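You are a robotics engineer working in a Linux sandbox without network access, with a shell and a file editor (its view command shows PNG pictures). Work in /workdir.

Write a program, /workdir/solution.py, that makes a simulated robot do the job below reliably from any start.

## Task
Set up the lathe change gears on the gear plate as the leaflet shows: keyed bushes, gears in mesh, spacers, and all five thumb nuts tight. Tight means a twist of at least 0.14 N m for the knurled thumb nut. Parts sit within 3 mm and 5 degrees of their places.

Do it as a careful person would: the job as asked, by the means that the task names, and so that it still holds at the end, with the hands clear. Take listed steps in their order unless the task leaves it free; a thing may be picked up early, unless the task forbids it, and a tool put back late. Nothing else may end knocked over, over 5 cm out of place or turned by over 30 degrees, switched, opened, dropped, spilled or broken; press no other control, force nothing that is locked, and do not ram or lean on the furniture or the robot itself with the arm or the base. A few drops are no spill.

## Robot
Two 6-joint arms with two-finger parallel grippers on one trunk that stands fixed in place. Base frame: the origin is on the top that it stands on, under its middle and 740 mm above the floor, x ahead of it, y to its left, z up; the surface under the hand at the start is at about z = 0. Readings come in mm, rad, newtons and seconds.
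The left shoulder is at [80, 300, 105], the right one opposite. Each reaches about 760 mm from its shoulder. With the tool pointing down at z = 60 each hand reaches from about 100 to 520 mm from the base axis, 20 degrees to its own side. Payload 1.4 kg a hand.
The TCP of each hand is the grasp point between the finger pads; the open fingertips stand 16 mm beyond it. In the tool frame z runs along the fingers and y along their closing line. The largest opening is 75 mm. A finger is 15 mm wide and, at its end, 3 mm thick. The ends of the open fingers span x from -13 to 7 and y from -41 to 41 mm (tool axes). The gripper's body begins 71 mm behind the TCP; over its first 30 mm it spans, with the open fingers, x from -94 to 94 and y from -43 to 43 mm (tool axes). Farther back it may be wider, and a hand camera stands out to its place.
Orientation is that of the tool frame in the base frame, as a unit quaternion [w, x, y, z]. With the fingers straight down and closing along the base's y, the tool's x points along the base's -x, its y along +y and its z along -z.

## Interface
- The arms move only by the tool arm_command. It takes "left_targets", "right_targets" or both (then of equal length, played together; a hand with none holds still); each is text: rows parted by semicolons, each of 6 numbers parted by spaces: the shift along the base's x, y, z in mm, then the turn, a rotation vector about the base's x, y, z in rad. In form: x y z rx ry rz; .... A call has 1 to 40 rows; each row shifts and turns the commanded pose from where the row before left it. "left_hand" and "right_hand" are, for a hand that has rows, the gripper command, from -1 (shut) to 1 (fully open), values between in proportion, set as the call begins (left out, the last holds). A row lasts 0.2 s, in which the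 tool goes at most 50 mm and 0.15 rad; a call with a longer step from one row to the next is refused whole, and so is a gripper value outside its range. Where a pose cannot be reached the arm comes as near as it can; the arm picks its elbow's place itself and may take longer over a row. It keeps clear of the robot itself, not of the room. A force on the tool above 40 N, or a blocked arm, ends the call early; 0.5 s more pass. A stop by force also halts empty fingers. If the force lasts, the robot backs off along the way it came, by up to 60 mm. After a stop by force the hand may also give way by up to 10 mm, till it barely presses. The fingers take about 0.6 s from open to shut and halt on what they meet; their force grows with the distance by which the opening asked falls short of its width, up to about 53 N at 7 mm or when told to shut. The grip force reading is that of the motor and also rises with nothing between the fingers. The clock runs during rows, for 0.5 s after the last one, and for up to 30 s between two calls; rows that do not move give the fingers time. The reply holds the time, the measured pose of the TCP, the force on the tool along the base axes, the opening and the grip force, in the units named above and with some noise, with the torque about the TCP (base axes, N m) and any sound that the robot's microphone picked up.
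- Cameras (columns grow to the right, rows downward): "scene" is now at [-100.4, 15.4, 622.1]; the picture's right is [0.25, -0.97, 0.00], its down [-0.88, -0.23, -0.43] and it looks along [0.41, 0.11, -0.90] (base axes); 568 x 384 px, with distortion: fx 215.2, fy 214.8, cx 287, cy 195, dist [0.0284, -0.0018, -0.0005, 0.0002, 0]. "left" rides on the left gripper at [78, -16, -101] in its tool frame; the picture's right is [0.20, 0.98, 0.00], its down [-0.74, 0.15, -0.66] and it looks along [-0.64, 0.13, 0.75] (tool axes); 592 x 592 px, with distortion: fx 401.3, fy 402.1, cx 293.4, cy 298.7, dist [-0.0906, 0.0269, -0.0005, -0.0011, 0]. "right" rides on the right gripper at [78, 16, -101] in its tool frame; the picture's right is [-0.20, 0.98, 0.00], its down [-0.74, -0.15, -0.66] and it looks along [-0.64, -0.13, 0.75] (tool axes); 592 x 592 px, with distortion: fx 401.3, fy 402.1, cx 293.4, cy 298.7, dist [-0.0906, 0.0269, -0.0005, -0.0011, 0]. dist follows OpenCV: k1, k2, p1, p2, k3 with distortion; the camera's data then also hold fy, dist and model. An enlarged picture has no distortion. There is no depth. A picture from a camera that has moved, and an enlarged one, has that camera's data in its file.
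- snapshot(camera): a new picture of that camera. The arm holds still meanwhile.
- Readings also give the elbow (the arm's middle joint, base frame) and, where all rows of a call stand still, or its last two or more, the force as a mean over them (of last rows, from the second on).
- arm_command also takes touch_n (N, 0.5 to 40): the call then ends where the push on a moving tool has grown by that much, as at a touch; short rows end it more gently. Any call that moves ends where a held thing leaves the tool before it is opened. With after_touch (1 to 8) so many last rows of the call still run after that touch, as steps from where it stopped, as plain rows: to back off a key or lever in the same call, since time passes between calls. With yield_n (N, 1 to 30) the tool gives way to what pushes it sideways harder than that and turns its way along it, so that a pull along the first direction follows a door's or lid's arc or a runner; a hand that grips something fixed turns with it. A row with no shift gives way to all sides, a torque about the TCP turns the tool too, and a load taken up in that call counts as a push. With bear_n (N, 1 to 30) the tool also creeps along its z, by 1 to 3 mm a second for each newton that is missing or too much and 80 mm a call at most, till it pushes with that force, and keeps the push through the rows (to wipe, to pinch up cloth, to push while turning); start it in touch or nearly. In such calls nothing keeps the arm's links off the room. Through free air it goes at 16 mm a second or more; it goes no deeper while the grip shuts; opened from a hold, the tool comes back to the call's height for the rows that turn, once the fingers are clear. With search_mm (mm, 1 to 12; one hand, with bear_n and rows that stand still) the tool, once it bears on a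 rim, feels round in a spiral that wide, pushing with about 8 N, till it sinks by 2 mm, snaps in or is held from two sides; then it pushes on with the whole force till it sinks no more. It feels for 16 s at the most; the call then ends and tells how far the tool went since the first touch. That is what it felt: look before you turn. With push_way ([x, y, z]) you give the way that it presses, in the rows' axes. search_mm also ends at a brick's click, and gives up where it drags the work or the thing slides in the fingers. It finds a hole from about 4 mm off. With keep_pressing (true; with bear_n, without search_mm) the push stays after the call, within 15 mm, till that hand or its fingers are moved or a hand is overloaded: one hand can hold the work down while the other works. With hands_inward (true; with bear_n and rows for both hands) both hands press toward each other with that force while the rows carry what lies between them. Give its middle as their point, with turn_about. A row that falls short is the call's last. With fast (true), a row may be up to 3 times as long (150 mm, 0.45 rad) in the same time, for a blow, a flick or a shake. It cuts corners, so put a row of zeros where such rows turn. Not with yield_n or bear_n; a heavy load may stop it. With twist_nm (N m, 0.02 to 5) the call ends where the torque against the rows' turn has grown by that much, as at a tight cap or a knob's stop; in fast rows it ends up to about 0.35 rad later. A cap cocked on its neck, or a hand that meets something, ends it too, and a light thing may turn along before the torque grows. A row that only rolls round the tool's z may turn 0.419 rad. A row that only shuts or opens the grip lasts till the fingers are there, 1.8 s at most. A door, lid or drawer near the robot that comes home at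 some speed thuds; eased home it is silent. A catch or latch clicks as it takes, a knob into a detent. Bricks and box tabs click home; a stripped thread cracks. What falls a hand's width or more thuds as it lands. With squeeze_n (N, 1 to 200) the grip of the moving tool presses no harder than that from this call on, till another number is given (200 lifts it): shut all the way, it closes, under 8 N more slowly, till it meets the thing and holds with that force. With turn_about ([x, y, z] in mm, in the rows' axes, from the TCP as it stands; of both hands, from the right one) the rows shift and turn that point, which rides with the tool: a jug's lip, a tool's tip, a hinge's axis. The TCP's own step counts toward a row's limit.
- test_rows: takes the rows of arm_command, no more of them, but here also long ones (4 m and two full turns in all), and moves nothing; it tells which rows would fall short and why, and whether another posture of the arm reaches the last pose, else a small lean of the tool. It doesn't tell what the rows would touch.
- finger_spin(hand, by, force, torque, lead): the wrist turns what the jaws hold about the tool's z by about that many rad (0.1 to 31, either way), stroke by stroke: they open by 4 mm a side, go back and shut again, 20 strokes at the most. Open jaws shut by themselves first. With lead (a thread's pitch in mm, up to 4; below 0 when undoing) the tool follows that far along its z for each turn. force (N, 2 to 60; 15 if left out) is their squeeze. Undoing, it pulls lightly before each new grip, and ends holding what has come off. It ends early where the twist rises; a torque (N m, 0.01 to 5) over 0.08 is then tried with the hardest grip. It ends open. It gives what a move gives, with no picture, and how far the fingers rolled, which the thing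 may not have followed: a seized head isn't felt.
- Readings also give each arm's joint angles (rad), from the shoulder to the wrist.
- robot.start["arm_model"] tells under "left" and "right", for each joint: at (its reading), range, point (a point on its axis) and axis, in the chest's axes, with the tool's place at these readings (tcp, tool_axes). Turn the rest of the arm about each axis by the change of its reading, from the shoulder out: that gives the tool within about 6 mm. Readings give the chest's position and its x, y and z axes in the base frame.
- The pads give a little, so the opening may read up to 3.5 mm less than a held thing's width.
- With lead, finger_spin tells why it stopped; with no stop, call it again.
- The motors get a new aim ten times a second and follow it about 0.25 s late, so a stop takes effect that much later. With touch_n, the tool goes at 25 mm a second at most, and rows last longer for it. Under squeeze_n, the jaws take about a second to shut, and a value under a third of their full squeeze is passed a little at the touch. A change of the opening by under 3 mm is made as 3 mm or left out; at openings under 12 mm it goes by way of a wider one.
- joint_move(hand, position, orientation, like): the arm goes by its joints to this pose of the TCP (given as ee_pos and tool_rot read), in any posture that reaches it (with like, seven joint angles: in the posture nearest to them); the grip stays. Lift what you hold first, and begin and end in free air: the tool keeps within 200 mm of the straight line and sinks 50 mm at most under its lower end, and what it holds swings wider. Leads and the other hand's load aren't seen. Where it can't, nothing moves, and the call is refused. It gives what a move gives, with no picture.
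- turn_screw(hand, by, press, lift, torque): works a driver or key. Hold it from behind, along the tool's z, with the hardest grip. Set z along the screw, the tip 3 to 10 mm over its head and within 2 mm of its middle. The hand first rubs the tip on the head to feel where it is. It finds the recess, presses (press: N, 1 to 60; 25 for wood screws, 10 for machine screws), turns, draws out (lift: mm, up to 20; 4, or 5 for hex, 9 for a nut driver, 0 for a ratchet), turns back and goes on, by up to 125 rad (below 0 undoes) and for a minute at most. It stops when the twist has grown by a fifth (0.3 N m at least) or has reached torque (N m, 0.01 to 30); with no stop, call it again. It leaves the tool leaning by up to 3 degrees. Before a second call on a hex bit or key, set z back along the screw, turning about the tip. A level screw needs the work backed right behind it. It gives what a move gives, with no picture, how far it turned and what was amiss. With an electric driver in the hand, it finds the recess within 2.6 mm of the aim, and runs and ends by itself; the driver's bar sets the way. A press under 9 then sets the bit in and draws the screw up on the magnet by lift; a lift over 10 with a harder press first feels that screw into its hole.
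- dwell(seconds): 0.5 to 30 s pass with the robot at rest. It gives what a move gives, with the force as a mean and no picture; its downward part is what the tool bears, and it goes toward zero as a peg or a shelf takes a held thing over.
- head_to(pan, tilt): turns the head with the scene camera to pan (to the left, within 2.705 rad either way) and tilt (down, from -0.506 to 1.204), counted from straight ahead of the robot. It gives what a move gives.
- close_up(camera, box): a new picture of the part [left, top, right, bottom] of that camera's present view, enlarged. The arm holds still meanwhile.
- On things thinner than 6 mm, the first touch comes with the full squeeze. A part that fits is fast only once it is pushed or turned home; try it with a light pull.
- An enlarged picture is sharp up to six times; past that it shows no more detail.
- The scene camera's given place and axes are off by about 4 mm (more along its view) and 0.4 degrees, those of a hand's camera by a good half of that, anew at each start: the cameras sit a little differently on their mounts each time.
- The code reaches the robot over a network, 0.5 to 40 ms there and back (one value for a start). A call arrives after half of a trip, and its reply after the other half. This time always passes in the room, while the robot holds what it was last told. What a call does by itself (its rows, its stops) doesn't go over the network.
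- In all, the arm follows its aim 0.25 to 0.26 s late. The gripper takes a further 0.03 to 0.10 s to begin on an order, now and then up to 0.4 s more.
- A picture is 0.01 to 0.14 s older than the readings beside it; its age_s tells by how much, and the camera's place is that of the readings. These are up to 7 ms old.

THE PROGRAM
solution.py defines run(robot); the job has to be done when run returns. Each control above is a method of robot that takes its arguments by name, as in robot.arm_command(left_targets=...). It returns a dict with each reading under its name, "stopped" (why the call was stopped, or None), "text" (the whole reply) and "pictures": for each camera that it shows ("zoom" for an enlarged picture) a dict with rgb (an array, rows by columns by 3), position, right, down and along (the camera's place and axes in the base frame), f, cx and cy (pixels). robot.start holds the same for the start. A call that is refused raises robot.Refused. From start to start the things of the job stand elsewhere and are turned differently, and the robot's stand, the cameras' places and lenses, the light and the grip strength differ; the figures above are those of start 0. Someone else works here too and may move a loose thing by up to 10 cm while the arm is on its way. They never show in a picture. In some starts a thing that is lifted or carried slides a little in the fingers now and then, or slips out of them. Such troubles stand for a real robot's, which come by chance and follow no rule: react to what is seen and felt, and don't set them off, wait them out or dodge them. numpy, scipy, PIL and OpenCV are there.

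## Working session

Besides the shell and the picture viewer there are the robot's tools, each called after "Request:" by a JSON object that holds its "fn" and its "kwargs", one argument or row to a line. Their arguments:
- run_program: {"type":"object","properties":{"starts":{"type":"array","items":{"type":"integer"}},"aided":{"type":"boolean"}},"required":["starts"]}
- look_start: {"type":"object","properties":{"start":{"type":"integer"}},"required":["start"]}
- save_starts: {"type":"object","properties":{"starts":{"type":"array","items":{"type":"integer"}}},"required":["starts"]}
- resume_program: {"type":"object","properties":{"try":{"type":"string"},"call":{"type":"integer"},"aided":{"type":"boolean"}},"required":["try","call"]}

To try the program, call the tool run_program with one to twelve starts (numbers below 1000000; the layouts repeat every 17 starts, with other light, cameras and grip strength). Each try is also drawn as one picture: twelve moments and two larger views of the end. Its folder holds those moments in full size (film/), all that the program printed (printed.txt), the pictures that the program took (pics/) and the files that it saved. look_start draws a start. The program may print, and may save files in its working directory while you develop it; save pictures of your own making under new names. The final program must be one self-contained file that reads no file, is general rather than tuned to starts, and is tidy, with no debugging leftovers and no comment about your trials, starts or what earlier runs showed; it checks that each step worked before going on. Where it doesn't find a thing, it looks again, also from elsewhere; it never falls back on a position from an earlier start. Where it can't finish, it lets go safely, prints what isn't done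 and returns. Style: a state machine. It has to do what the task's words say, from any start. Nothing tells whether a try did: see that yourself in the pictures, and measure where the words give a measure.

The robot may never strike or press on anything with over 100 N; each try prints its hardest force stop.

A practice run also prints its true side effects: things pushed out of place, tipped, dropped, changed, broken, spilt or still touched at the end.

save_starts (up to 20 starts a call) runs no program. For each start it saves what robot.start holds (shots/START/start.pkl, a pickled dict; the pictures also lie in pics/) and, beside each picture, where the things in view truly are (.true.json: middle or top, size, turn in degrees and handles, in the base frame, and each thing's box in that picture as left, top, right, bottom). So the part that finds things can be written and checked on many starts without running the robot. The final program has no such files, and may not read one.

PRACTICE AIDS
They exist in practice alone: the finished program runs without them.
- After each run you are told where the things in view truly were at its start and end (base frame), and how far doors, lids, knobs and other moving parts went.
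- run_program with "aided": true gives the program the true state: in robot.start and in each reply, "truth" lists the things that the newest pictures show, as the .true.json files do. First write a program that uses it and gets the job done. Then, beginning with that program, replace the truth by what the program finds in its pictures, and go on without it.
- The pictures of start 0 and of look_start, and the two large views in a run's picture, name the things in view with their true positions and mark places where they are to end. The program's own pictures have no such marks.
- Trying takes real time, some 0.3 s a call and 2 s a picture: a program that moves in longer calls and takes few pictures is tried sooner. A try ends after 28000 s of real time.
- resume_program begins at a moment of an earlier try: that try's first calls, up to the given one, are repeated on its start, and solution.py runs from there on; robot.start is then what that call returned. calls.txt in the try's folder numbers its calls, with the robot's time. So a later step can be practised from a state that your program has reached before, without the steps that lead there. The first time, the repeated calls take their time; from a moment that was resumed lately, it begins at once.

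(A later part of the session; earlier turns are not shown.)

```bash
cd /workdir; cat src/d_parts.py src/e_find.py src/f_bench.py
```

```text
from c_vision import *
# ---------------------------------------------------------------- the kit

PLATE_HALF = np.array([149.5, 61.7])
PLATE_TOP = 22.0
SHOULDER = 49.2
STUD_TOP = 60.6
STUDS = np.array([(-90.5, 0.95), (-47.91, 20.8), (-3.5, 0.09), (47.2, 18.57), (89.79, -1.28)])
FLANGE = 4.0
BUSH_HEIGHT = 27.0
GEAR_HEIGHT = 11.0
NUT_HEIGHT = 15.0
LEAFLET_SIZE = np.array([420.0, 297.0])
LEAFLET_LEAN = 30 * DEG
LEAFLET_DEPTH = 190.0
SQUARE = np.array([(-1, -1), (1, -1), (1, 1), (-1, 1), (-1, -1)])
BOLTS = SQUARE[:4] * (139.05, 50.12) + (0, 1.93)


def plate_shape():
    shape = Shape((153, 66), 0.25)
    foot = SQUARE * PLATE_HALF + (0, 1.93)
    corners = SQUARE * (117.38, 47.46)
    side = [(0, 7.1), (10.69, 7.1), (10.69, PLATE_TOP - 2.2), (8.64, PLATE_TOP), (0, PLATE_TOP)]
    quarters = [((k + 2) * np.pi / 2, (k + 3) * np.pi / 2) for k in range(4)]
    shape.fill(foot, 4.7)
    for k, bolt in enumerate(BOLTS):
        shape.straight(foot[k], foot[k + 1], [(-9, 0.9), (0, 0.9), (0, 4.7), (-2, 4.7)], (50, 22)[k % 2])
        shape.straight(corners[k], corners[k + 1], side, (44, 20)[k % 2])
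        shape.round(side, 6, corners[k], *quarters[k])
        shape.round([(12, 6.4), (6.37, 6.4), (5, 6.4)], 14, bolt)
        shape.fill(ring(4.6, 12) + bolt, 11)
    for radius, z in side[2:4]:
        shape.fill(np.vstack([ring(radius, 8, *quarters[k]) + corners[k] for k in range(4)]), z)
    for stud in STUDS:
        shape.round([(0, PLATE_TOP), (4.84, PLATE_TOP), (4.84, SHOULDER - 0.6), (3, STUD_TOP), (0, STUD_TOP)],
                    16, stud)
        shape.cone((4.84, PLATE_TOP), (4.84, SHOULDER), 8, stud)
        shape.fill(ring(4.84, 24) + stud, SHOULDER - 0.6)
        shape.fill(ring(3.9, 24) + stud, STUD_TOP - 1)
    return shape.finish()


def on_leaflet(points):
    """Places on the leaflet's face, counted from the middle of its lower edge, in the leaflet's frame."""
    return np.asarray(points, float) @ [(1, 0, 0), (0, np.sin(LEAFLET_LEAN), np.cos(LEAFLET_LEAN))] + 3 * UP


LEAFLET_FACE = (SQUARE[:4] + (0, 1)) * LEAFLET_SIZE / 2
LEAFLET_PRINT = np.array([[(19, 9), (185, 9), (185, 78), (19, 78)],
                          [(-187.5, 38), (-29.5, 9.5), (-13.5, 54.5), (-169, 83.5)],
                          [(-197, 220), (-113, 205), (-105.5, 228), (-186.5, 244.5)],
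                          [(-196, 275), (92, 275), (92, 294), (-196, 294)]])


def leaflet_shape():
    shape = Shape((1, 1), 1)
    for outline in (LEAFLET_FACE, *LEAFLET_PRINT[:3]):
        shape.wire(on_leaflet(outline[[0, 1, 2, 3, 0]]), 8)
    return shape.finish()


def add_keyed_bore(shape, radius, wall):
    half, depth = 2.32, radius + 2.54
    gap = np.arcsin(half / radius)
    mouth = radius * np.cos(gap)
    shape.round([(wall, 0), (radius, 0), (radius, GEAR_HEIGHT), (wall, GEAR_HEIGHT)], 40,
                first=gap + 0.08, last=2 * np.pi - gap - 0.08)
    keyway = [(mouth, -half), (depth, -half), (depth, half), (mouth, half)]
    for start, end, count in zip(keyway, keyway[1:], (4, 6, 4)):
        shape.straight(start, end, [(0, 0), (0, GEAR_HEIGHT), (3, GEAR_HEIGHT)], count, mark=True)
    shape.fill(ring(radius, 48), -1)
    shape.fill(keyway, -1)


def spacer_shape():
    shape = Shape((15, 15), 0.1)
    shape.round([(8, 0), (13.92, 0), (13.92, GEAR_HEIGHT), (8, GEAR_HEIGHT)], 60)
    shape.cone((13.92, 0), (13.92, GEAR_HEIGHT), 5)
    shape.fill(ring(13.92, 64), GEAR_HEIGHT)
    add_keyed_bore(shape, 8.07, 13.92)
    return shape.finish()


def gear_shape(teeth):
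    """A gear of module 2, whose pitch radius equals its count of teeth. A tooth faces the keyway."""
    shape = Shape((teeth + 3, teeth + 3), 0.1)
    flank = np.array([(-2.52, 1.62), (-1, 1.6), (0, 1.34), (1, 0.98), (2, 0.47)]) + (teeth, 0)
    tooth = np.vstack([flank * (1, -1), flank[::-1]])
    outline = np.vstack([tooth @ turn_z(2 * np.pi * k / teeth)[:2, :2].T for k in range(teeth)])
    side = [(-2, 0.45), (0, 0.45), (0, 10.42), (-2, 10.42)]
    for k, (corner, after) in enumerate(zip(outline, np.roll(outline, -1, 0))):
        shape.straight(corner, after, side if 1 < k % 10 < 7 else side[1:], 1)
        if k % 10 in (4, 5):
            shape.post(outline[k - 1], corner, after, 0, GEAR_HEIGHT, 2)
    shape.fill(outline, 10.42)
    shape.fill(ring(teeth - 3.5, 64), GEAR_HEIGHT)
    add_keyed_bore(shape, 8.07, teeth - 3)
    return shape.finish()


def bush_shape():
    shape, top = Shape((14, 14), 0.1), BUSH_HEIGHT
    shape.round([(5.85, 0), (12.3, 0), (13, 0.7), (13, FLANGE - 0.8), (12.72, FLANGE), (7.84, FLANGE)], 60)
    shape.round([(13, FLANGE), (7.84, FLANGE), (7.84, top - 1.07), (6.97, top), (5.85, top),
                 (5.14, top - 0.81), (5.14, 0.8), (5.85, 0), (12.3, 0)], 40)
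    shape.cone((7.84, FLANGE), (7.84, top - 1), 12)
    key = [(7.6, -1.89), (10.3, -1.89), (10.3, 1.89), (7.6, 1.89)]
    shape.straight(key[1], key[2], [(3, FLANGE), (0, FLANGE), (0, top - 4.3), (-2.5, top - 3), (-2.5, top)],
                   6, mark=True)
    for k in (1, 2):
        shape.post(*key[k - 1:k + 2], FLANGE, top - 4.3, 6, mark=True)
        ramp = np.linspace((*key[k], top - 4.3), (7.7, key[k][1], top - 3), 6)[1:-1]
        shape.add(ramp, unit(ramp[1] - ramp[0]), -5 * UP, np.array([0, -2 * key[k][1], 0]), mark=True)
    for outline, z in [(ring(13, 64), FLANGE - 0.8), (ring(12.72, 64), FLANGE), (key, top - 4.3),
                       (ring(7.84, 48), top - 1.07), (ring(6.97, 48), top), (ring(5.85, 48), top - 0.81),
                       (ring(5.14, 48), -1)]:
        shape.fill(outline, z)
    for radius, z in [(13.5, 0.7), (12.3, 0), (5.85, 0.8)]:
        shape.fill(ring(radius, 48), z, underside=True)
    return shape.finish()


def nut_shape():
    shape, top, collar = Shape((13, 13), 0.1), NUT_HEIGHT, 4.38
    outline = ring(1, 64) * np.tile([12, 11.42], 32)[:, None]
    for before, corner, after in zip(np.roll(outline, 1, 0), outline, np.roll(outline, -1, 0)):
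        shape.straight(corner, after, [(-2, collar - 0.4), (0, collar), (0, top - 0.42), (-6, top)], 1)
        shape.post(before, corner, after, collar, top, 2)
    shape.round([(11, top), (4.88, top), (4.16, top - 0.76), (4.22, 0.72), (4.92, 0), (10, 0)], 32)
    shape.round([(4.92, 0), (10.04, 0), (10.46, 0.4), (10.46, collar)], 48)
    shape.cone((11.95, collar), (11.95, top), 5)
    shape.cone((10.46, 0), (10.46, collar), 2)
    for edge, z in [(outline, top - 0.42), (ring(11, 48), top), (ring(4.88, 48), top - 0.76),
                    (ring(4.16, 48), -1)]:
        shape.fill(edge, z)
    for radius, z in [(12.5, collar), (10.46, 0.4), (10.04, 0), (4.92, 0.72)]:
        shape.fill(ring(radius, 48), z, underside=True)
    return shape.finish()


@dataclass(eq=False)
class Kind:
    name: str
    shape: Shape
    radius: float
    height: float
    width: float              # between the fingers
    tips: float               # the fingertips' height over its underside when it is held
    teeth: int = 0            # teeth or ribs round it
    keyed: bool = True
    reversible: bool = True   # whether both faces are alike
    sure_merit: float = 1.36  # from this merit on, a close fit is no chance likeness

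    @property
    def middle(self):
        return self.height / 2 * UP

    def outline(self, place):
        return apply(place, self.shape.samples[:, 0])


PLATE = plate_shape()
LEAFLET = leaflet_shape()
BUSH = Kind("keyed bush", bush_shape(), 13, BUSH_HEIGHT, 15.7, 9, reversible=False, sure_merit=1.1)
SPACER = Kind("spacer", spacer_shape(), 14, GEAR_HEIGHT, 27.8, 2.5)
NUT = Kind("thumb nut", nut_shape(), 12, NUT_HEIGHT, 24, 3.5, teeth=32, keyed=False, reversible=False,
           sure_merit=1.17)
GEARS = {n: Kind(f"gear {n}", gear_shape(n), n + 2, GEAR_HEIGHT, 2 * n + 4, 2.5, teeth=n)
         for n in (20, 22, 24, 25, 26, 27, 28)}
KINDS = [BUSH, SPACER, NUT, *GEARS.values()]
from d_parts import *
# ---------------------------------------------------------------- finding things

ON_TABLE = [20, 20, 0.1, 1e-4, 1e-4, 0.2]


def straddles(outline, spacing, width):
    """Pairs of points just inside and just outside an outline."""
    pairs = []
    for start, end in zip(outline, np.roll(outline, -1, 0)):
        out = width * unit((end - start)[::-1] * (1, -1))
        points = np.linspace(start, end, int(3.5 + norm(end - start) / spacing))[1:-1]
        pairs += [(point - out, point + out) for point in points]
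    return np.array(pairs)


def likely_places(view, pairs, places, yaws, count=4):
    """The poses on the table at which the first point of each pair is darker than the second."""
    grey, back = view.tone.mean(-1), inverse(view.pose)
    centres = apply(back, at_height(places, 0)).astype(np.float32)[:, None, None]
    scores = np.zeros((len(yaws), len(places)))
    for row, yaw in zip(scores, yaws):
        tones = view.sample(view.project(centres + pairs @ (back[:3, :3] @ turn_z(yaw)).T), grey)
        row[:] = np.clip((tones[..., 1, 0] - tones[..., 0, 0]) / 25, -1, 1).mean(1)
    found = []
    for _ in range(count):
        yaw, place = np.unravel_index(scores.argmax(), scores.shape)
        found.append(upright(*places[place], 0, yaws[yaw]))
        scores[:, norm(places - places[place], axis=1) < 40] = -1
    return found


def fit_on_table(view, shape, guesses):
    fits = [fit_pose([view], [(shape, np.eye(4))], inverse(view.pose) @ guess, ON_TABLE, [12, 9, 7, 5, 3, 2, 1.5])
            for guess in guesses]
    return max(fits, key=lambda fit: (fit.share - 0.3) * fit.count)


def find_plate(view):
    pairs = np.insert(straddles(SQUARE[:4] * PLATE_HALF, 40, 11), 2, 8, axis=2)
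    places = grid(np.arange(-100, 700, 12), np.arange(-700, 700, 12))
    guesses = likely_places(view, pairs, places[norm(places, axis=1) < 700], np.arange(0, 180, 6) * DEG)
    return fit_on_table(view, PLATE, [guess @ upright(0, 0, 0, yaw) for guess in guesses for yaw in (0, np.pi)])


def find_leaflet(view, plate):
    pairs = on_leaflet(np.vstack([straddles(outline, 60, 9) for outline in LEAFLET_PRINT]))
    places = apply(plate, grid(np.arange(-400, 400, 10), np.arange(60, 500, 10), [0]))[:, :2]
    yaws = yaw_of(plate) + np.arange(-45, 46, 5) * DEG
    return fit_on_table(view, LEAFLET, likely_places(view, pairs, places, yaws))


def refit_plate(views, guess, reach, blockers=()):
    """Fits the plate to within `reach` mm of its guessed pose (camera frame); the first view holds all of it."""
    group = [(PLATE, np.eye(4))]
    sight = unit(guess[:3, 3])
    twists = np.arange(-(reach // 10), reach // 10 + 1) * 1.5 * DEG
    _, frame = max((seek(views[0], group, pose(turn(sight * twist)) @ guess, reach, 1.5, blockers)
                    for twist in twists), key=lambda found: found[0])
    return fit_pose(views, group, frame, [reach] * 3 + [reach / 300] * 3,
                    [6, 4] * (reach > 10) + [3, 2, 1.5, 1, 0.7, 0.5], blockers)


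def round_things(view, camera, low, high):
    """Where an enlarged picture shows rings as the parts have them, within a rectangle of the table.

    Each row holds a score and the point where the line of sight meets the height of a gear's face.
    """
    rays = at_height(((SQUARE[:4] + 1) / 2 * view.size - view.centre) / view.focal, 1) @ camera[:3, :3].T
    corners = camera[:2, 3] + rays[:, :2] * (camera[2, 3] - GEAR_HEIGHT) / np.maximum(-rays[:, 2:], 0.01)
    low, high = np.maximum(low, corners.min(0)), np.minimum(high, corners.max(0))
    if (high - low).min() < 20:
        return np.zeros((0, 4))
    lens = np.array([[view.focal[0], 0, view.centre[0]], [0, view.focal[1], view.centre[1]], [0, 0, 1]])
    warp = lens @ (inverse(camera) @ upright(*low, GEAR_HEIGHT))[:3, [0, 1, 3]]
    size, flags = tuple(int(value) for value in high - low), cv2.WARP_INVERSE_MAP | cv2.INTER_LINEAR
    tone = cv2.warpPerspective(view.tone, warp, size, flags=flags, borderMode=cv2.BORDER_REPLICATE)
    doubled = ((cv2.Sobel(tone, -1, 1, 0) + 1j * cv2.Sobel(tone, -1, 0, 1)) ** 2).sum(-1)
    doubled *= cv2.warpPerspective(view.clear, warp, size, flags=flags) / (abs(doubled) + 24.0 ** 2)

    def circle(radius):
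        half = int(radius + 2)
        y, x = np.mgrid[-half:half + 1, -half:half + 1]
        kernel = np.maximum(1 - abs(np.hypot(x, y) - radius), 0) * np.exp(2j * np.arctan2(y, x))
        return sum(cv2.filter2D(np.float32(piece(doubled)), -1, piece(kernel) / abs(kernel).sum())
                   for piece in (np.real, np.imag))

    others = np.max([circle(5.4), circle(13.9)] + [0.25 - circle(teeth) for teeth in (20, 22, 24.5, 27.5)], 0)
    scores = np.maximum(circle(8.05) + others, circle(11.8) + circle(4.4)) / 2
    rows, columns = np.nonzero((scores == ndimage.maximum_filter(scores, 21)) & (scores > 0.47))
    return np.c_[scores[rows, columns], at_height(low + np.c_[columns, rows], GEAR_HEIGHT)]


def locate(view, kind, guess, reach, lean=0.02, blockers=(), trust=0.0, rise=9.0):
    """Fits a part near its guessed pose (camera frame); the blockers' poses are counted from that one.

    `reach`, `rise` and `lean` say how far off the guess may be, `trust` how sure that of its key is.
    """
    group = [(kind.shape, np.eye(4))]
    reaches = np.array([0.7, 0.5, 0.3]) * max(1.0, 2.5 * guess[2, 3] / view.focal[0])

    def blocking(frame):
        return [(shape, pose(turn_z(-yaw_of(inverse(guess) @ frame))) @ place) for shape, place in blockers]

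    def steps(limit, spacing):
        return spacing * np.arange(-round(limit / spacing), round(limit / spacing) + 1)

    def best_starts(phases, pitches):
        found = []
        for phase, pitch, farther in grid(phases, pitches, steps(min(reach, rise), 0.025 * guess[2, 3])):
            start = shifted(guess @ pose(turn_z(phase)), np.r_[farther * unit(guess[:3, 3]), pitch, 0, 0])
            found.append((*seek(view, group, start, reach, 0.3, blocking(start)), phase))
        return sorted(found, key=lambda entry: -entry[0])[:4]

    def refined(start, spin):
        fit = fit_pose([view], group, start, [9, 9, rise, lean, lean, spin], reaches, blocking(start),
                       prior=pose(guess @ pose(turn_z(yaw_of(inverse(guess) @ start))), start[:3, 3]))
        fit.likeness = seek(view, group, fit.pose, 0.1, 0.3, blocking(start))[0]
        return fit

    phase = best_starts(np.arange(-3, 3) * np.pi / 3 / kind.teeth, [0])[0][2] if kind.teeth else 0
    fit = max((refined(start, 0.1 if kind.teeth else 1e-4) for _, start, _ in best_starts([phase], steps(1.5 * lean, 0.04))),
              key=lambda fit: fit.merit)
    if kind.keyed:
        yaws = wrap(np.linspace(0, 2 * np.pi, kind.teeth or 120, endpoint=False))
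        scores = mark_scores(view, kind.shape, fit.pose, yaws, blocking(fit.pose))
        best = np.argmax(scores - trust * np.minimum(abs(yaws) / 0.25, 1))
        fit = refined(fit.pose @ pose(turn_z(yaws[best])), 0.1)
        fit.key = scores[best]
    return fit


def attitudes(kind):
    """The ways in which a fallen part may lie."""
    leans = [(0, 1), (0.2, 6), (0.4, 12), (0.65, 18), (1.0, 24), (1.75, 36) if kind is BUSH else (1.56, 30)]
    if not kind.reversible:
        leans += [(1.35, 24) if kind is BUSH else (2.1, 20), (2.75, 8), (np.pi, 1)]
    phases = np.arange(3) * 2 * np.pi / 3 / kind.teeth if kind in GEARS.values() else [0]
    return [turn(lean * np.r_[way, 0]) @ turn_z(phase)
            for lean, count in leans for way in ring(1, count) for phase in phases]


def locate_fallen(view, camera, kind, point, reach):
    """Fits a part that lies in any way, with its middle within `reach` of the line of sight through a point."""
    group, back = [(kind.shape, np.eye(4))], inverse(camera)
    starts = sorted((seek(view, group, back @ pose(rotation, point - rotation @ kind.middle), reach, evenly=True)
                     for rotation in attitudes(kind)), key=lambda found: -found[0])
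    fits = [fit_pose([view], group, start, [20] * 3 + [0.15, 0.15, 0.1 if kind.teeth else 1e-4], [1.4, 1, 0.6, 0.4])
            for _, start in starts[:30]]
    for fit in fits:
        fit.likeness = seek(view, group, fit.pose, 0.1, 0.3, evenly=True)[0]
    fits = [locate(view, kind, fit.pose, 1.5, 0.05) for fit in sorted(fits, key=lambda fit: -fit.merit)[:3]]
    for fit in fits:
        fit.likeness = seek(view, group, fit.pose, 0.1, 0.3, evenly=True)[0]
    return max(fits, key=lambda fit: fit.merit)


def onto_height(camera, point, z):
    """Where the line of sight through a point meets a height."""
    eye = camera[:3, 3]
    return eye + (point - eye) * (z - eye[2]) / (point[2] - eye[2])


def identify(view, camera, point):
    """The kind of part that best suits the line of sight through a point near the table, and its fit."""
    rough = []
    for kind in KINDS:
        guess = inverse(camera) @ upright(*onto_height(camera, point, kind.height)[:2])
        phases = np.arange(4) * np.pi / 2 / kind.teeth if kind in GEARS.values() else [0]
        tries = [seek(view, [(kind.shape, np.eye(4))], guess @ pose(turn_z(phase)), 5) for phase in phases]
        rough.append((*max(tries, key=lambda found: found[0]), kind))
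    rough.sort(key=lambda found: -found[0])
    likely = rough[:1] + [found for found in rough[1:5] if found[0] > 0.22]
    return max(((kind, locate(view, kind, frame, 1.5, 0.01, rise=1.5)) for _, frame, kind in likely),
               key=lambda found: found[1].merit)
from e_find import *
# ---------------------------------------------------------------- what stands on the bench

MAST = np.array([(0, 0, 15, 51)] + [(-0.25 * z, 0, z, 40) for z in range(60, 640, 30)], float)
ARM_FOOT_CORE, ARM_FOOT_RADIUS = np.array([10.0, 74.0, 40.0]), 41.0
ARM_BASE_RADIUS, ARM_BASE_HEIGHT = 68.0, 150.0


@dataclass(eq=False)
class Part:
    kind: Kind
    pose: np.ndarray          # in the base frame while it is loose, in the plate's frame on a stud
    merit: float = np.inf     # how well it suited the picture, so long as it was seen only from afar
    upset: bool = False       # whether it may lie quite otherwise than noted
    tried: list = field(default_factory=list)      # the tool's poses in attempts that came to nothing

    @property
    def middle(self):
        return apply(self.pose, self.kind.middle)

    @property
    def stands(self):
        return lean_of(self.pose) < 5 * DEG

    @property
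    def post(self):
        """The upright cylinder (x, y, radius, height) round it."""
        radius, half, lean = self.kind.radius, self.kind.height / 2, lean_of(self.pose)
        x, y, z = self.middle
        return x, y, np.hypot(radius, half * np.sin(lean)), z + radius * np.sin(lean) + half * abs(np.cos(lean))

    def misgivings(self, grasps):
        """How much speaks against each grasp because one like it has failed."""
        return sum(4 * np.exp(-8 * ((self.pose @ grasps - tool)[:, :3, :3] ** 2).sum((1, 2))) for tool in self.tried)


def outside(*gaps):
    """The distance from a convex body, given those from its pairs of faces."""
    gaps = np.stack(np.broadcast_arrays(*gaps))
    return norm(np.maximum(gaps, 0), axis=0) + np.minimum(gaps.max(0), 0)


class Bench:
    """Knows where things are, and how much room they leave."""

    def __init__(self):
        self.plate = self.leaflet = None
        self.arms, self.loose = [], []
        self.stacks = [[] for _ in STUDS]
        self.table = [(0.0, 0.0)]             # points that are known to lie on the table

    def on_table(self, points, margin):
        corners = [apply(self.plate, at_height(SQUARE * PLATE_HALF, 0))[:, :2],
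                   apply(self.leaflet, on_leaflet(LEAFLET_FACE[:2]))[:, :2]]
        hull = cv2.convexHull(np.float32(np.vstack([self.table, *corners, *(arm.linkage.base for arm in self.arms)])))
        return np.array([cv2.pointPolygonTest(hull, tuple(point[:2]), True) for point in points]) > margin

    def placed(self):
        """The parts on the studs, in the base frame."""
        return [Part(part.kind, self.plate @ part.pose) for stack in self.stacks for part in stack]

    def knows(self, kind, point):
        """Whether a part of this kind is known to be at a point."""
        return any(part.kind is kind and norm(part.middle - point) < 10 for part in self.loose + self.placed())

    def over_stud(self, part):
        return norm(STUDS - apply(inverse(self.plate), part.middle)[:2], axis=1).min() < 9

    def lay(self, part, place):
        """Notes how a loose part was seen to lie, leaving out what can only be an error of sight."""
        if part.kind.reversible and lean_of(place) > 2:
            place = place @ pose(turn((np.pi, 0, 0)), 2 * part.kind.middle)
        if Part(part.kind, place).stands:
            place = upright(*place[:3, 3], yaw_of(place))
        else:
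            place = place @ pose(turn_z(-yaw_of(inverse(part.pose) @ place)))
        sunk = -self.from_plate(part.kind.outline(place)).min()
        part.pose = raised(place, max(sunk, 0) * (apply(place, part.kind.middle)[2] > PLATE_TOP))
        if part not in self.loose:
            self.loose.append(part)

    def posts(self, skip=None):
        """Upright cylinders (x, y, radius, height) round the studs, the bolts and the parts."""
        posts = [(*apply(self.plate, (*stud, 0))[:2], 5, STUD_TOP) for stud in STUDS]
        posts += [(*apply(self.plate, (*bolt, 0))[:2], 7, 12) for bolt in BOLTS]
        return np.array(posts + [part.post for part in self.placed() + self.loose if part is not skip])

    def from_plate(self, points):
        x, y, z = np.moveaxis(apply(inverse(self.plate), points), -1, 0)
        return np.minimum(outside(abs(x) - PLATE_HALF[0], abs(y - 2) - PLATE_HALF[1], z - 5),
                          outside(abs(x) - 128, abs(y) - 58, z - PLATE_TOP))

    def from_leaflet(self, points):
        x, y, z = np.moveaxis(apply(inverse(self.leaflet), points), -1, 0)
        sine, cosine = np.sin(LEAFLET_LEAN), np.cos(LEAFLET_LEAN)
        beside = abs(x) - LEAFLET_SIZE[0] / 2
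        card = outside(beside, abs(z * sine - y * cosine), y * sine + z * cosine - LEAFLET_SIZE[1], -y)
        return np.minimum(card - 12, outside(beside, -y, y - LEAFLET_DEPTH, z) - 4)

    def from_robot(self, points, others=()):
        """The distance from the mast, the arms' bases and other sets of balls."""
        balls = np.vstack([MAST, *others])
        gaps = [(cdist(points.reshape(-1, 3), balls[:, :3]) - balls[:, 3]).min(1).reshape(points.shape[:-1])]
        for arm in self.arms:
            away = abs(points - (*arm.linkage.base, 0))
            gaps += [outside(norm(away[..., :2], axis=-1) - ARM_BASE_RADIUS, away[..., 2] - ARM_BASE_HEIGHT),
                     outside(*np.moveaxis(away - ARM_FOOT_CORE, -1, 0)) - ARM_FOOT_RADIUS]
        return np.min(gaps, 0)

    def room(self, balls, skip=None, others=()):
        """For each set of balls, its distance from the nearest thing that stands on the table."""
        points, posts = balls[..., :3], self.posts(skip)
        gaps = np.min([self.from_plate(points), self.from_leaflet(points), self.from_robot(points, others)], 0)
        low = points[..., 2] - balls[..., 3] < posts[:, 3].max() + 40
        beside = cdist(points[low, :2], posts[:, :2]) - posts[:, 2]
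        gaps[low] = np.minimum(gaps[low], outside(beside, points[low, 2:] - posts[:, 3]).min(1))
        return (gaps - balls[..., 3]).min(-1)

    def blockers(self, plate, skip=None):
        """The parts on the studs as (shape, pose), given the plate's pose."""
        return [(part.kind.shape, plate @ part.pose) for stack in self.stacks for part in stack if part is not skip]
```

```bash
cd /workdir; cat src/g_arm.py src/h_head.py
```

```text
from f_bench import *
# ---------------------------------------------------------------- the arms

FINGERTIP = 15.6
FULL_OPENING = 75.0
TRAVEL_ROOM = 16.0
STICKING = np.array([-5, 14, -13, 8, 8, -8]) * 1e-3
FINGER_BACK = np.array([(4.63, 0.12, 15.62), (-5.54, 0.04, 15.55), (-18, 0.03, 1.6), (-45.11, 1.81, -28.79)])
FINGER_FRONT = np.array([(4.63, 0.12, 15.62), (5.28, 2.68, 15.93), (5.58, 7.47, -11.89), (5.95, 18.56, -39.17)])
FINGER_ROOT = np.array([(6, 1, -12), (6, 26, -56), (6, 26, -72), (6, 1, -72), (-70, 1, -58), (-70, 26, -72)])
FINGER_BALLS = np.array([(x, y, z, radius) for z, y, radius, xs in [
    (14, 1.5, 1.6, (3.2, -0.5, -4.2)), (9, 2.2, 2.8, (2.5, -3, -8.5)), (2, 3, 3.2, (2.5, -6, -14)),
    (-7, 4, 4.5, (1.2, -10, -21)), (-19, 6, 7, (-1, -15, -30)), (-34, 9, 10, (-4, -23, -43)),
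    (-56, 13, 17, (-9, -43, -78))] for x in xs])
HAND_BALLS = np.array([(-10, 26, -76, 19), (-10, -26, -76, 19), (-76, 26, -76, 19), (-76, -26, -76, 19),
                       (-48, 0, -105, 38), (-44, 0, -150, 34)], float)
CAMERA_BALLS = np.array([(83, 17, -106, 17), (50, 13, -110, 9), (15, 8, -114, 9)], float)


class Setback(Exception):
    """A step did not work out."""


def finger_points(points, side, opening):
    points = np.array(points)
    points[:, 1] = side * (points[:, 1] + opening / 2)
    return points


def fingers_shape(opening):
    """The outlines of both fingers as the hand's camera sees them, in the tool's frame."""
    shape = Shape((1, 1), 1)
    for side, outline in itertools.product((-1, 1), (FINGER_BACK, FINGER_FRONT)):
        shape.wire(finger_points(outline, side, opening), 1)
    return shape.finish()


class Linkage:
    """An arm: a swivel, three parallel bends (shoulder, elbow, wrist), a side bend and a roll.

    The methods take one pose or set of angles, or an array of them.
    """

    def __init__(self, model, chest):
        used = norm(model["axis"], axis=1) > 0.5
        swivel, shoulder, elbow, wrist, side, roll = np.array(model["point"])[used] + chest
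        axes = unit(np.array(model["axis"])[used])
        tool = pose(nearest_rotation(np.transpose(model["tool_axes"])), np.add(model["tcp"], chest))
        crossing = roll + axes[5] * (axes[5] @ (side - roll))
        self.base = swivel[:2]
        self.crossing = apply(inverse(tool), crossing)
        self.shoulder = np.array([norm(shoulder[:2] - self.base), shoulder[2]])
        self.lengths = norm([elbow - shoulder, wrist - elbow, crossing - wrist], axis=1)
        signs = np.sign([axes[0, 2], 1, 1, 1, axes[4] @ np.cross(crossing - wrist, axes[3]),
                         axes[5] @ tool[:3, 2]])
        travel = np.array(model["range"])[used].T - np.array(model["at"])[used]
        self.low, self.high = np.sort(self.angles(tool) + signs * travel, 0)
        self.low[2] = max(self.low[2], 0.15)

    def angles(self, tool):
        crossing = tool[..., :3, :3] @ self.crossing + tool[..., :3, 3]
        swivel = heading_of(crossing[..., :2] - self.base)
        outward = np.stack([np.cos(swivel), np.sin(swivel), 0 * swivel], -1)
        x_axis, z_axis = tool[..., :3, 0], tool[..., :3, 2]
        pitch = np.arctan2((z_axis * outward).sum(-1), z_axis[..., 2]) % (2 * np.pi)
        side = np.arcsin(np.clip((z_axis * np.cross(UP, outward)).sum(-1), -1, 1))
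        unrolled = outward * np.cos(pitch)[..., None] - UP * np.sin(pitch)[..., None]
        roll = np.arctan2((np.cross(unrolled, x_axis) * z_axis).sum(-1), (unrolled * x_axis).sum(-1))
        upper, lower, last = self.lengths
        out = norm(crossing[..., :2] - self.base, axis=-1) - last * np.sin(pitch) - self.shoulder[0]
        up = crossing[..., 2] - last * np.cos(pitch) - self.shoulder[1]
        elbow = np.arccos(np.clip((out ** 2 + up ** 2 - upper ** 2 - lower ** 2) / (2 * upper * lower), -1, 1))
        lift = np.arctan2(out, up) - np.arctan2(lower * np.sin(elbow), upper + lower * np.cos(elbow))
        return np.stack([swivel, lift, elbow, pitch - lift - elbow, side, roll], -1)

    def skeleton(self, angles):
        """The places of the shoulder, the elbow, the wrist, the last two axes' crossing and their motor."""
        slants = np.cumsum(angles[..., [1, 2, 3, 3]] * (1, 1, 1, 0) - (0, 0, 0, np.pi / 2), -1)
        links = np.r_[self.lengths, 55][:, None] * np.stack([np.sin(slants), np.cos(slants)], -1)
        out, up = np.moveaxis(self.shoulder + np.cumsum(np.insert(links, 0, 0, axis=-2), -2), -1, 0)
        swivel = angles[..., :1]
        return np.stack([self.base[0] + out * np.cos(swivel), self.base[1] + out * np.sin(swivel), up], -1)

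    def tool(self, angles):
        bends = np.stack([angles[..., 0], angles[..., 1:4].sum(-1), -angles[..., 4]], -1)
        rotation = (Rotation.from_euler("ZYX", bends) * Rotation.from_rotvec(angles[..., 5:] * UP)).as_matrix()
        return poses(rotation, self.skeleton(angles)[..., 3, :] - rotation @ self.crossing)

    def balls(self, angles):
        """Balls (x, y, z, radius) that cover the links."""
        mix = np.array([(0.35, 0.65, 0, 0, 0), (0, 1, 0, 0, 0), (0, 0.75, 0.25, 0, 0), (0, 0.5, 0.5, 0, 0),
                        (0, 0.25, 0.75, 0, 0), (0, 0, 1, 0, 0), (0, 0, 0.3, 0.7, 0), (0, 0, 0, 0, 1)])
        centres = mix @ self.skeleton(angles)
        radii = np.array([45, 62, 62, 50, 45, 48, 42, 45.0])[:, None]
        return np.concatenate([centres, np.broadcast_to(radii, centres[..., :1].shape)], -1)

    def leeway(self, angles):
        """How far the nearest joint is from its end. A nearly straight elbow has little reach left to give."""
        return np.minimum((angles - self.low) * (1, 1, 0.35, 1, 1, 1), self.high - angles).min(-1)


class Arm:
    """Moves a hand by its true pose, which it learns to tell from the readings as it sees the plate."""

    def __init__(self, robot, side, bench):
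        self.robot, self.side, self.bench = robot, side, bench
        self.linkage = Linkage(robot.start["arm_model"][side], robot.start["chest position"])
        self.hear(robot.start)
        self.aim = self.reading
        self.wide = View(robot.start["pictures"][side])
        self.mount = inverse(self.reading) @ self.wide.pose
        self.held = self.hold = None
        # Unknown: the joints' zeros, the sag of three of them, the base's place and the hand's seat.
        self.errors = np.zeros(18)
        self.doubt = np.diag(np.r_[np.array([1.5, 1, 1.5, 3, 3, 3]) * DEG, [0.7 * DEG] * 3,
                                   5, 5, 1.5, [0.15 * DEG] * 2, [1.0] * 3, 0.15 * DEG] ** 2)

    # ---- readings

    def read(self, name):
        return self.reply[f"{self.side}_{name}"]

    def hear(self, reply):
        self.reply = reply
        self.reading = pose(Rotation.from_quat(np.roll(self.read("tool_rot"), -1)).as_matrix(), self.read("ee_pos"))

    @property
    def opening(self):
        return self.read("grip_width")

    @property
    def tool(self):
        return self.true_pose(self.reading, self.errors)

    @property
    def camera(self):
        return self.tool @ self.mount

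    def angle_errors(self, angles, errors):
        out = norm(self.linkage.skeleton(angles)[..., :2] - self.linkage.base, axis=-1)
        levers = (out[..., [3, 3, 3]] - out[..., :3]) * (1, 1, 3) - (280, 190, 0)
        return errors[:6] + (errors[6:9] * levers / 200) @ np.eye(6)[1:4]

    def true_pose(self, reading, errors):
        angles = self.linkage.angles(reading)
        tool = self.linkage.tool(angles + self.angle_errors(angles, errors))
        return nudge(np.r_[errors[9:14], 0]) @ tool @ nudge(np.r_[errors[14:], 0, 0])

    def angles_for(self, tools):
        """The joints' angles, as they would read, for true poses."""
        base, seat = nudge(np.r_[self.errors[9:14], 0]), nudge(np.r_[self.errors[14:], 0, 0])
        angles = true = self.linkage.angles(inverse(base) @ tools @ inverse(seat))
        for _ in range(3):
            angles = true - self.angle_errors(angles, self.errors)
        return angles

    def reading_for(self, tools):
        return self.linkage.tool(self.angles_for(tools))

    def learn(self, fit, place, *vague):
        """Takes in that a thing which stands at `place` was seen as in `fit`."""
        def miss(errors):
            return step_of(inverse(place) @ self.true_pose(self.reading, errors) @ self.mount @ fit.pose)

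        self.errors, self.doubt = take_in(self.errors, self.doubt, miss, fit, *vague)

    # ---- room

    def balls(self, tools=None, opening=None, loaded=False):
        """Balls that cover the arm and the hand at these poses, and the held part if `loaded`."""
        tools = self.tool if tools is None else tools
        opening = self.opening if opening is None else opening
        hand = [finger_points(FINGER_BALLS, side, opening) for side in (-1, 1)]
        hand += [HAND_BALLS, CAMERA_BALLS * (1, np.sign(self.mount[1, 3]), 1, 1)]
        if loaded and self.held:
            rims = np.vstack([ring(self.held.kind.radius - 3, 12), ring(self.held.kind.radius / 3, 4)])
            hand.append(carried(self.hold, at_height(at_height(rims, 3), 3)))
        return np.concatenate([carried(tools, np.vstack(hand)), self.linkage.balls(self.linkage.angles(tools))], -2)

    def room(self, tools, opening=None, skip=None, loaded=False, others=()):
        """The free distance round the arm at these poses. Only the fingers may come near the table."""
        balls = self.balls(tools, opening, loaded)
        heights = (balls[..., 2] - balls[..., 3])[..., 0 if loaded else 2 * len(FINGER_BALLS):]
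        return np.minimum(self.bench.room(balls, skip, others), heights.min(-1))

    def leeway(self, tools):
        return self.linkage.leeway(self.angles_for(tools))

    def postures(self, swivels, radii, heights, tilts, rolls):
        """Tool poses for all combinations of these values, counted from the arm's base."""
        swivel, radius, height, tilt, roll = grid(swivels, radii, heights, tilts, rolls).T
        places = np.c_[self.linkage.base + radius[:, None] * np.c_[np.cos(swivel), np.sin(swivel)], height]
        return hand_poses(places, swivel + roll, tilt)

    def route(self, goal):
        """True poses along a way of the joints to the goal that keeps clear of everything."""
        ends = np.array([self.true_pose(self.aim, self.errors), goal])
        first, last = self.linkage.angles(ends)
        margin = TRAVEL_ROOM if self.errors.any() else 2.5 * TRAVEL_ROOM
        others = [arm.balls() + (0, 0, 0, 15) for arm in self.bench.arms if arm is not self]
        end_balls, end_rooms = self.balls(ends), self.room(ends, loaded=True, others=others)

        def free(tools):
            away = norm(self.balls(tools)[:, None] - end_balls, axis=-1).mean(-1)
            needed = np.minimum((end_rooms - 2 + 0.15 * away).min(-1), margin)
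            return self.room(tools, loaded=True, others=others) >= needed

        def between(start, end):
            count = int(abs(end - start) @ (500, 500, 350, 250, 200, 130) / 10) + 2
            return self.linkage.tool(np.linspace(start, end, count))

        def passable(start, end):
            return free(between(start, end)).all()

        def short_cut(chain):
            reached = next(k for k in range(len(chain) - 1, 0, -1) if passable(chain[0], chain[k]))
            leg = between(chain[0], chain[reached])
            return leg if reached == len(chain) - 1 else np.vstack([leg, short_cut(chain[reached:])])

        if passable(first, last):
            return between(first, last)
        swivels = np.linspace(first[0], last[0], int(abs(last[0] - first[0]) / 0.3) + 2)
        stops = np.vstack([[raised(end, height) for end in ends for height in (20, 45, 80)],
                           self.postures(swivels, [160, 200, 250, 320, 400, 500, 600], [115, 160, 220, 320],
                                         [0, 0.4, 0.9], [-1.4, 0, 1.4])])
        stops = stops[self.leeway(stops) > 0.06]
        nodes = np.vstack([first, last, self.linkage.angles(stops[free(stops)])])
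        weighted = nodes * (1.5, 1.5, 1, 0.7, 0.7, 0.5)
        costs = cdist(weighted, weighted) ** 1.5 + 0.02
        for _ in range(1000):
            lengths, parents = dijkstra(costs, indices=1, return_predecessors=True)
            if np.isinf(lengths[0]):
                break
            chain = [0]
            while chain[-1] != 1 and passable(nodes[chain[-1]], nodes[parents[chain[-1]]]):
                chain.append(parents[chain[-1]])
            if chain[-1] == 1:
                return short_cut(nodes[chain])
            blocked = [chain[-1], parents[chain[-1]]]
            costs[blocked] *= 1.2
            costs[:, blocked] *= 1.2
            costs[blocked, blocked[::-1]] = 0
        raise Setback(f"the {self.side} arm finds no free way")

    # ---- motion

    def rows(self, readings):
        steps = [offset(after, before) for before, after in zip([self.aim, *readings], readings)]
        return {f"{self.side}_targets": ";".join(" ".join(f"{value:.5f}" for value in step) for step in steps)}

    def play(self, readings, **options):
        """Sends the hand through poses (as they would read), one a row. Gives the reason of a stop."""
        for first in range(0, len(readings), 40):
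            batch = readings[first:first + 40]
            self.hear(self.robot.arm_command(**self.rows(batch), **options))
            self.aim = batch[-1]
            if self.reply["stopped"] or "out of reach" in self.reply["text"]:
                self.aim = self.reading
                return self.reply["stopped"] or "out of reach"
        return None

    def follow(self, readings, **options):
        if stop := self.play(readings, **options):
            raise Setback(f"the {self.side} arm did not get through: {stop}")

    def can_reach(self, tool):
        """Whether the robot would let the hand go straight to this pose."""
        return "fall short" not in self.robot.test_rows(**self.rows(self.line(tool, 15)[:40]))["text"]

    def travel(self, goal):
        readings = self.reading_for(self.route(goal))
        steps = np.array([offset(after, before) for before, after in zip(readings, readings[1:])])
        shares = np.maximum(norm(steps[:, :3], axis=1) / 42, norm(steps[:, 3:], axis=1) / 0.145)
        chosen, spent = [], 0.0
        for reading, share in zip(readings, shares):
            if spent + share > 1:
                chosen.append(reading)
                spent = 0.0
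            spent += share
        self.follow(chosen + [readings[-1]] * 3)

    def line(self, tool, pace):
        """Readings along a straight way to a true pose, `pace` mm apart at most."""
        if self.leeway(tool) < min(0, self.linkage.leeway(self.linkage.angles(self.aim))):
            raise Setback(f"the {self.side} arm doesn't reach that far")
        way = offset(self.reading_for(tool), self.aim)
        count = int(max(norm(way[:3]) / pace, norm(way[3:]) / min(pace / 60, 0.1))) + 1
        return [shifted(self.aim, way * (row + 1) / count) for row in range(count)]

    def shaken(self, readings, strengths):
        """The poses with a to and fro of the joints laid over them, which undoes their sticking."""
        shakes = np.outer(strengths * (-1.0) ** np.arange(len(readings)), STICKING)
        angles = self.linkage.angles(np.array(readings)) + shakes
        return list(self.linkage.tool(np.clip(angles, self.linkage.low + 0.003, self.linkage.high - 0.003)))

    def move(self, tool, pace=15.0):
        self.follow(self.line(tool, pace))

    def settle(self, tool, within=0.6):
        """Brings the hand to a pose in free air as exactly as it can be done."""
        pushed = np.zeros(6)
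        for _ in range(4):
            way = self.line(tool, 12)
            self.follow(way[:-1] + self.shaken([way[-1]] * 11, np.r_[np.linspace(2, 0.5, 8), 0, 0, 0]))
            miss = offset(self.reading, self.aim)
            note('   settle', deg(miss))  #D
            if pushed.any() and pushed[:3] @ miss[:3] > 0.5 * pushed[:3] @ pushed[:3] > 20:
                self.aim = shifted(self.aim, -pushed)
                raise Setback(f"something is in the way of the {self.side} hand")
            pushed = miss * (1.0 if norm(miss[:3]) > 2 else 0.6)
            self.aim = shifted(self.aim, pushed)
            if norm(miss[:2]) < within and abs(miss[2]) < 2 * within and norm(miss[3:]) < within * DEG:
                break

    def glide(self, tool, pace=1.5):
        """Moves slowly and without sticking, so that the hand follows the line and gives way easily."""
        way = self.line(tool, pace)
        self.follow(self.shaken(way + [way[-1]] * 4, np.r_[np.full(len(way), 1.5), 1.2, 0.9, 0.6, 0]))

    def grip(self, opening, force=200):
        share = 2 * min(opening, FULL_OPENING) / FULL_OPENING - 1
        self.play([self.aim], squeeze_n=force, **{f"{self.side}_hand": share})

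    # ---- pictures

    def look(self, at=None, radius=0.0):
        """A picture with the fingers masked; enlarged round the point `at` if that is given."""
        if at is None:
            view = View(self.robot.snapshot(camera=self.side)["pictures"][self.side])
        else:
            box = self.wide.box_round(apply(inverse(self.camera), at), radius)
            view = View(self.robot.close_up(camera=self.side, box=box)["pictures"]["zoom"])
        margin = int(view.focal[0] / 80) + 1
        tip = np.vstack([FINGER_BACK[:3], FINGER_FRONT[:3]])
        rest = np.vstack([FINGER_BACK[2:], FINGER_FRONT[2:], FINGER_ROOT])
        for side, points in itertools.product((-1, 1), (tip, rest)):
            view.cover(apply(inverse(self.mount), finger_points(points, side, self.opening)), margin)
        return view

    def find_mount(self):
        """Finds where the camera really sits from how it sees the fingers."""
        box = [int(value) for value in np.tile(self.wide.size, 2) * (0.24, 0.26, 0.76, 0.78)]
        views = [View(self.robot.snapshot(camera=self.side)["pictures"][self.side]),
                 View(self.robot.close_up(camera=self.side, box=box)["pictures"]["zoom"])]
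        fit = fit_pose(views, [(fingers_shape(self.opening), np.eye(4))], inverse(self.mount),
                       [3] * 3 + [0.2 * DEG] * 3, [6, 5, 4, 3, 2, 1.5, 1, 0.6, 0.4])
        note('mount', self.side, fit.share, deg(offset(inverse(fit.pose), self.mount)))  #D
        if fit.share > 0.6:
            self.mount = inverse(fit.pose)
        return fit.share > 0.6
from g_arm import *
# ---------------------------------------------------------------- the head

FAR_MERIT = 0.95


class Head:
    """The scene camera. It learns how it really sits by looking at the plate from several sides."""

    def __init__(self, robot, bench):
        self.robot, self.bench = robot, bench
        self.wide = View(robot.start["pictures"]["scene"])
        self.seat = np.eye(4)

    @property
    def camera(self):
        return self.wide.pose @ self.seat

    def turn(self, pan, tilt=1.2):
        self.robot.head_to(pan=float(np.clip(wrap(pan), -2.7, 2.7)), tilt=tilt)
        self.wide = View(self.robot.snapshot(camera="scene")["pictures"]["scene"])

    def bearing(self, point):
        return heading_of(point[:2] - MAST[-1, :2])

    def sees(self, point):
        seen = apply(inverse(self.camera), point)
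        return seen[2] > 0 and self.wide.shows(self.wide.project(seen), 35)

    def look(self, at, radius):
        box = self.wide.box_round(apply(inverse(self.camera), at), radius)
        view = View(self.robot.close_up(camera="scene", box=box)["pictures"]["zoom"])
        view.pose = self.camera
        return view

    def find_fixtures(self):
        """Finds the plate and the leaflet in the present picture."""
        plate = find_plate(self.wide)
        place = self.camera @ plate.pose
        close = self.look(place[:3, 3], 175)
        plate = fit_on_table(close, PLATE, [place, place @ upright(0, 0, 0, np.pi)])
        leaflet = find_leaflet(self.wide, self.camera @ plate.pose)
        self.bench.plate, self.bench.leaflet = self.camera @ plate.pose, self.camera @ leaflet.pose
        note('fixtures', plate.share, leaflet.share)  #D
        return plate.share > 0.55 and leaflet.share > 0.45

    def calibrate(self):
        """Finds the camera's seat, and with it the exact places of the plate and the leaflet."""
        rough, leaflet = self.bench.plate, inverse(self.bench.plate) @ self.bench.leaflet
        values, doubt = np.zeros(10), np.diag(np.r_[3, 3, 5, [0.5 * DEG] * 3, 20, 20, 0.3, 0.05] ** 2)
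        for aside, tilt in ((-1.0, 1.15), (0, 0.65), (1.0, 1.15), (0, 1.2)):
            self.turn(self.bearing(rough[:3, 3]) + aside, tilt)
            fit = refit_plate([self.look(rough[:3, 3], 175)], inverse(self.camera) @ self.bench.plate, 25)

            def miss(trial):
                return step_of(inverse(rough @ upright(*trial[6:])) @ self.wide.pose @ nudge(trial[:6]) @ fit.pose)

            note('head', fit.share, deg(miss(values)))  #D
            if fit.share > 0.5:
                values, doubt = take_in(values, doubt, miss, fit)
                self.seat, self.bench.plate = nudge(values[:6]), rough @ upright(*values[6:])
        note('head seat', deg(values[:6]), values[6:])  #D
        self.bench.leaflet = self.bench.plate @ leaflet

    def search(self, wanted, near, aside=None):
        """Looks over the table, from a point outward, till the loose parts include the wanted kinds."""
        spots = at_height(grid(np.arange(-7, 8), np.arange(-7, 8)) @ [(200, 0), (100, 173)] + near[:2], 0)
        spots = spots[norm(spots - self.bench.plate[:3, 3], axis=1) < 640]
        spots = sorted(spots, key=lambda spot: norm(spot - near))
        if aside is not None:
            self.turn(aside)
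            spots = [spot for spot in spots if self.sees(spot)]
        while spots and wanted - Counter(part.kind for part in self.bench.loose):
            spot = spots.pop(next((k for k, spot in enumerate(spots[:8]) if self.sees(spot)), 0))
            if not self.sees(spot):
                self.turn(self.bearing(spot), min(np.arctan2(MAST[-1, 2], norm(spot[:2] - MAST[-1, :2])), 1.2))
            gather_parts(self.bench, self.look(spot, 145), self.camera, spot, wanted)


def gather_parts(bench, view, camera, spot, wanted):
    """Adds the wanted parts that an enlarged picture shows round a spot of the table to the loose ones."""
    view.cover(apply(inverse(camera) @ bench.leaflet, on_leaflet(LEAFLET_FACE)), 5)
    rings = round_things(view, camera, spot[:2] - 170, spot[:2] + 170)
    for point in rings[np.argsort(-rings[:, 0]), 1:][:20]:
        taken = any(norm(point[:2] - part.middle[:2]) < part.kind.radius + 11 for part in bench.loose)
        if taken or bench.from_plate(point) < 5:
            continue
        kind, fit = identify(view, camera, point)
        place = camera @ fit.pose
        whole = fit.count > 0.8 * len(visible_edges([(kind.shape, np.eye(4))], fit.pose, room=1.0)[0])
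        if fit.merit > 0.85: note('  found', kind.name, '%.2f' % fit.merit, whole, place[:3, 3], round(yaw_of(place) / DEG))  #D
        if whole and fit.merit > FAR_MERIT:
            bench.loose.append(Part(kind, upright(*place[:2, 3], 0, yaw_of(place)), fit.merit))
            bench.table.append(place[:2, 3])
            alike = [part for part in bench.loose if part.kind is kind]
            if len(alike) > wanted[kind]:
                bench.loose.remove(min(alike, key=lambda part: part.merit))
```

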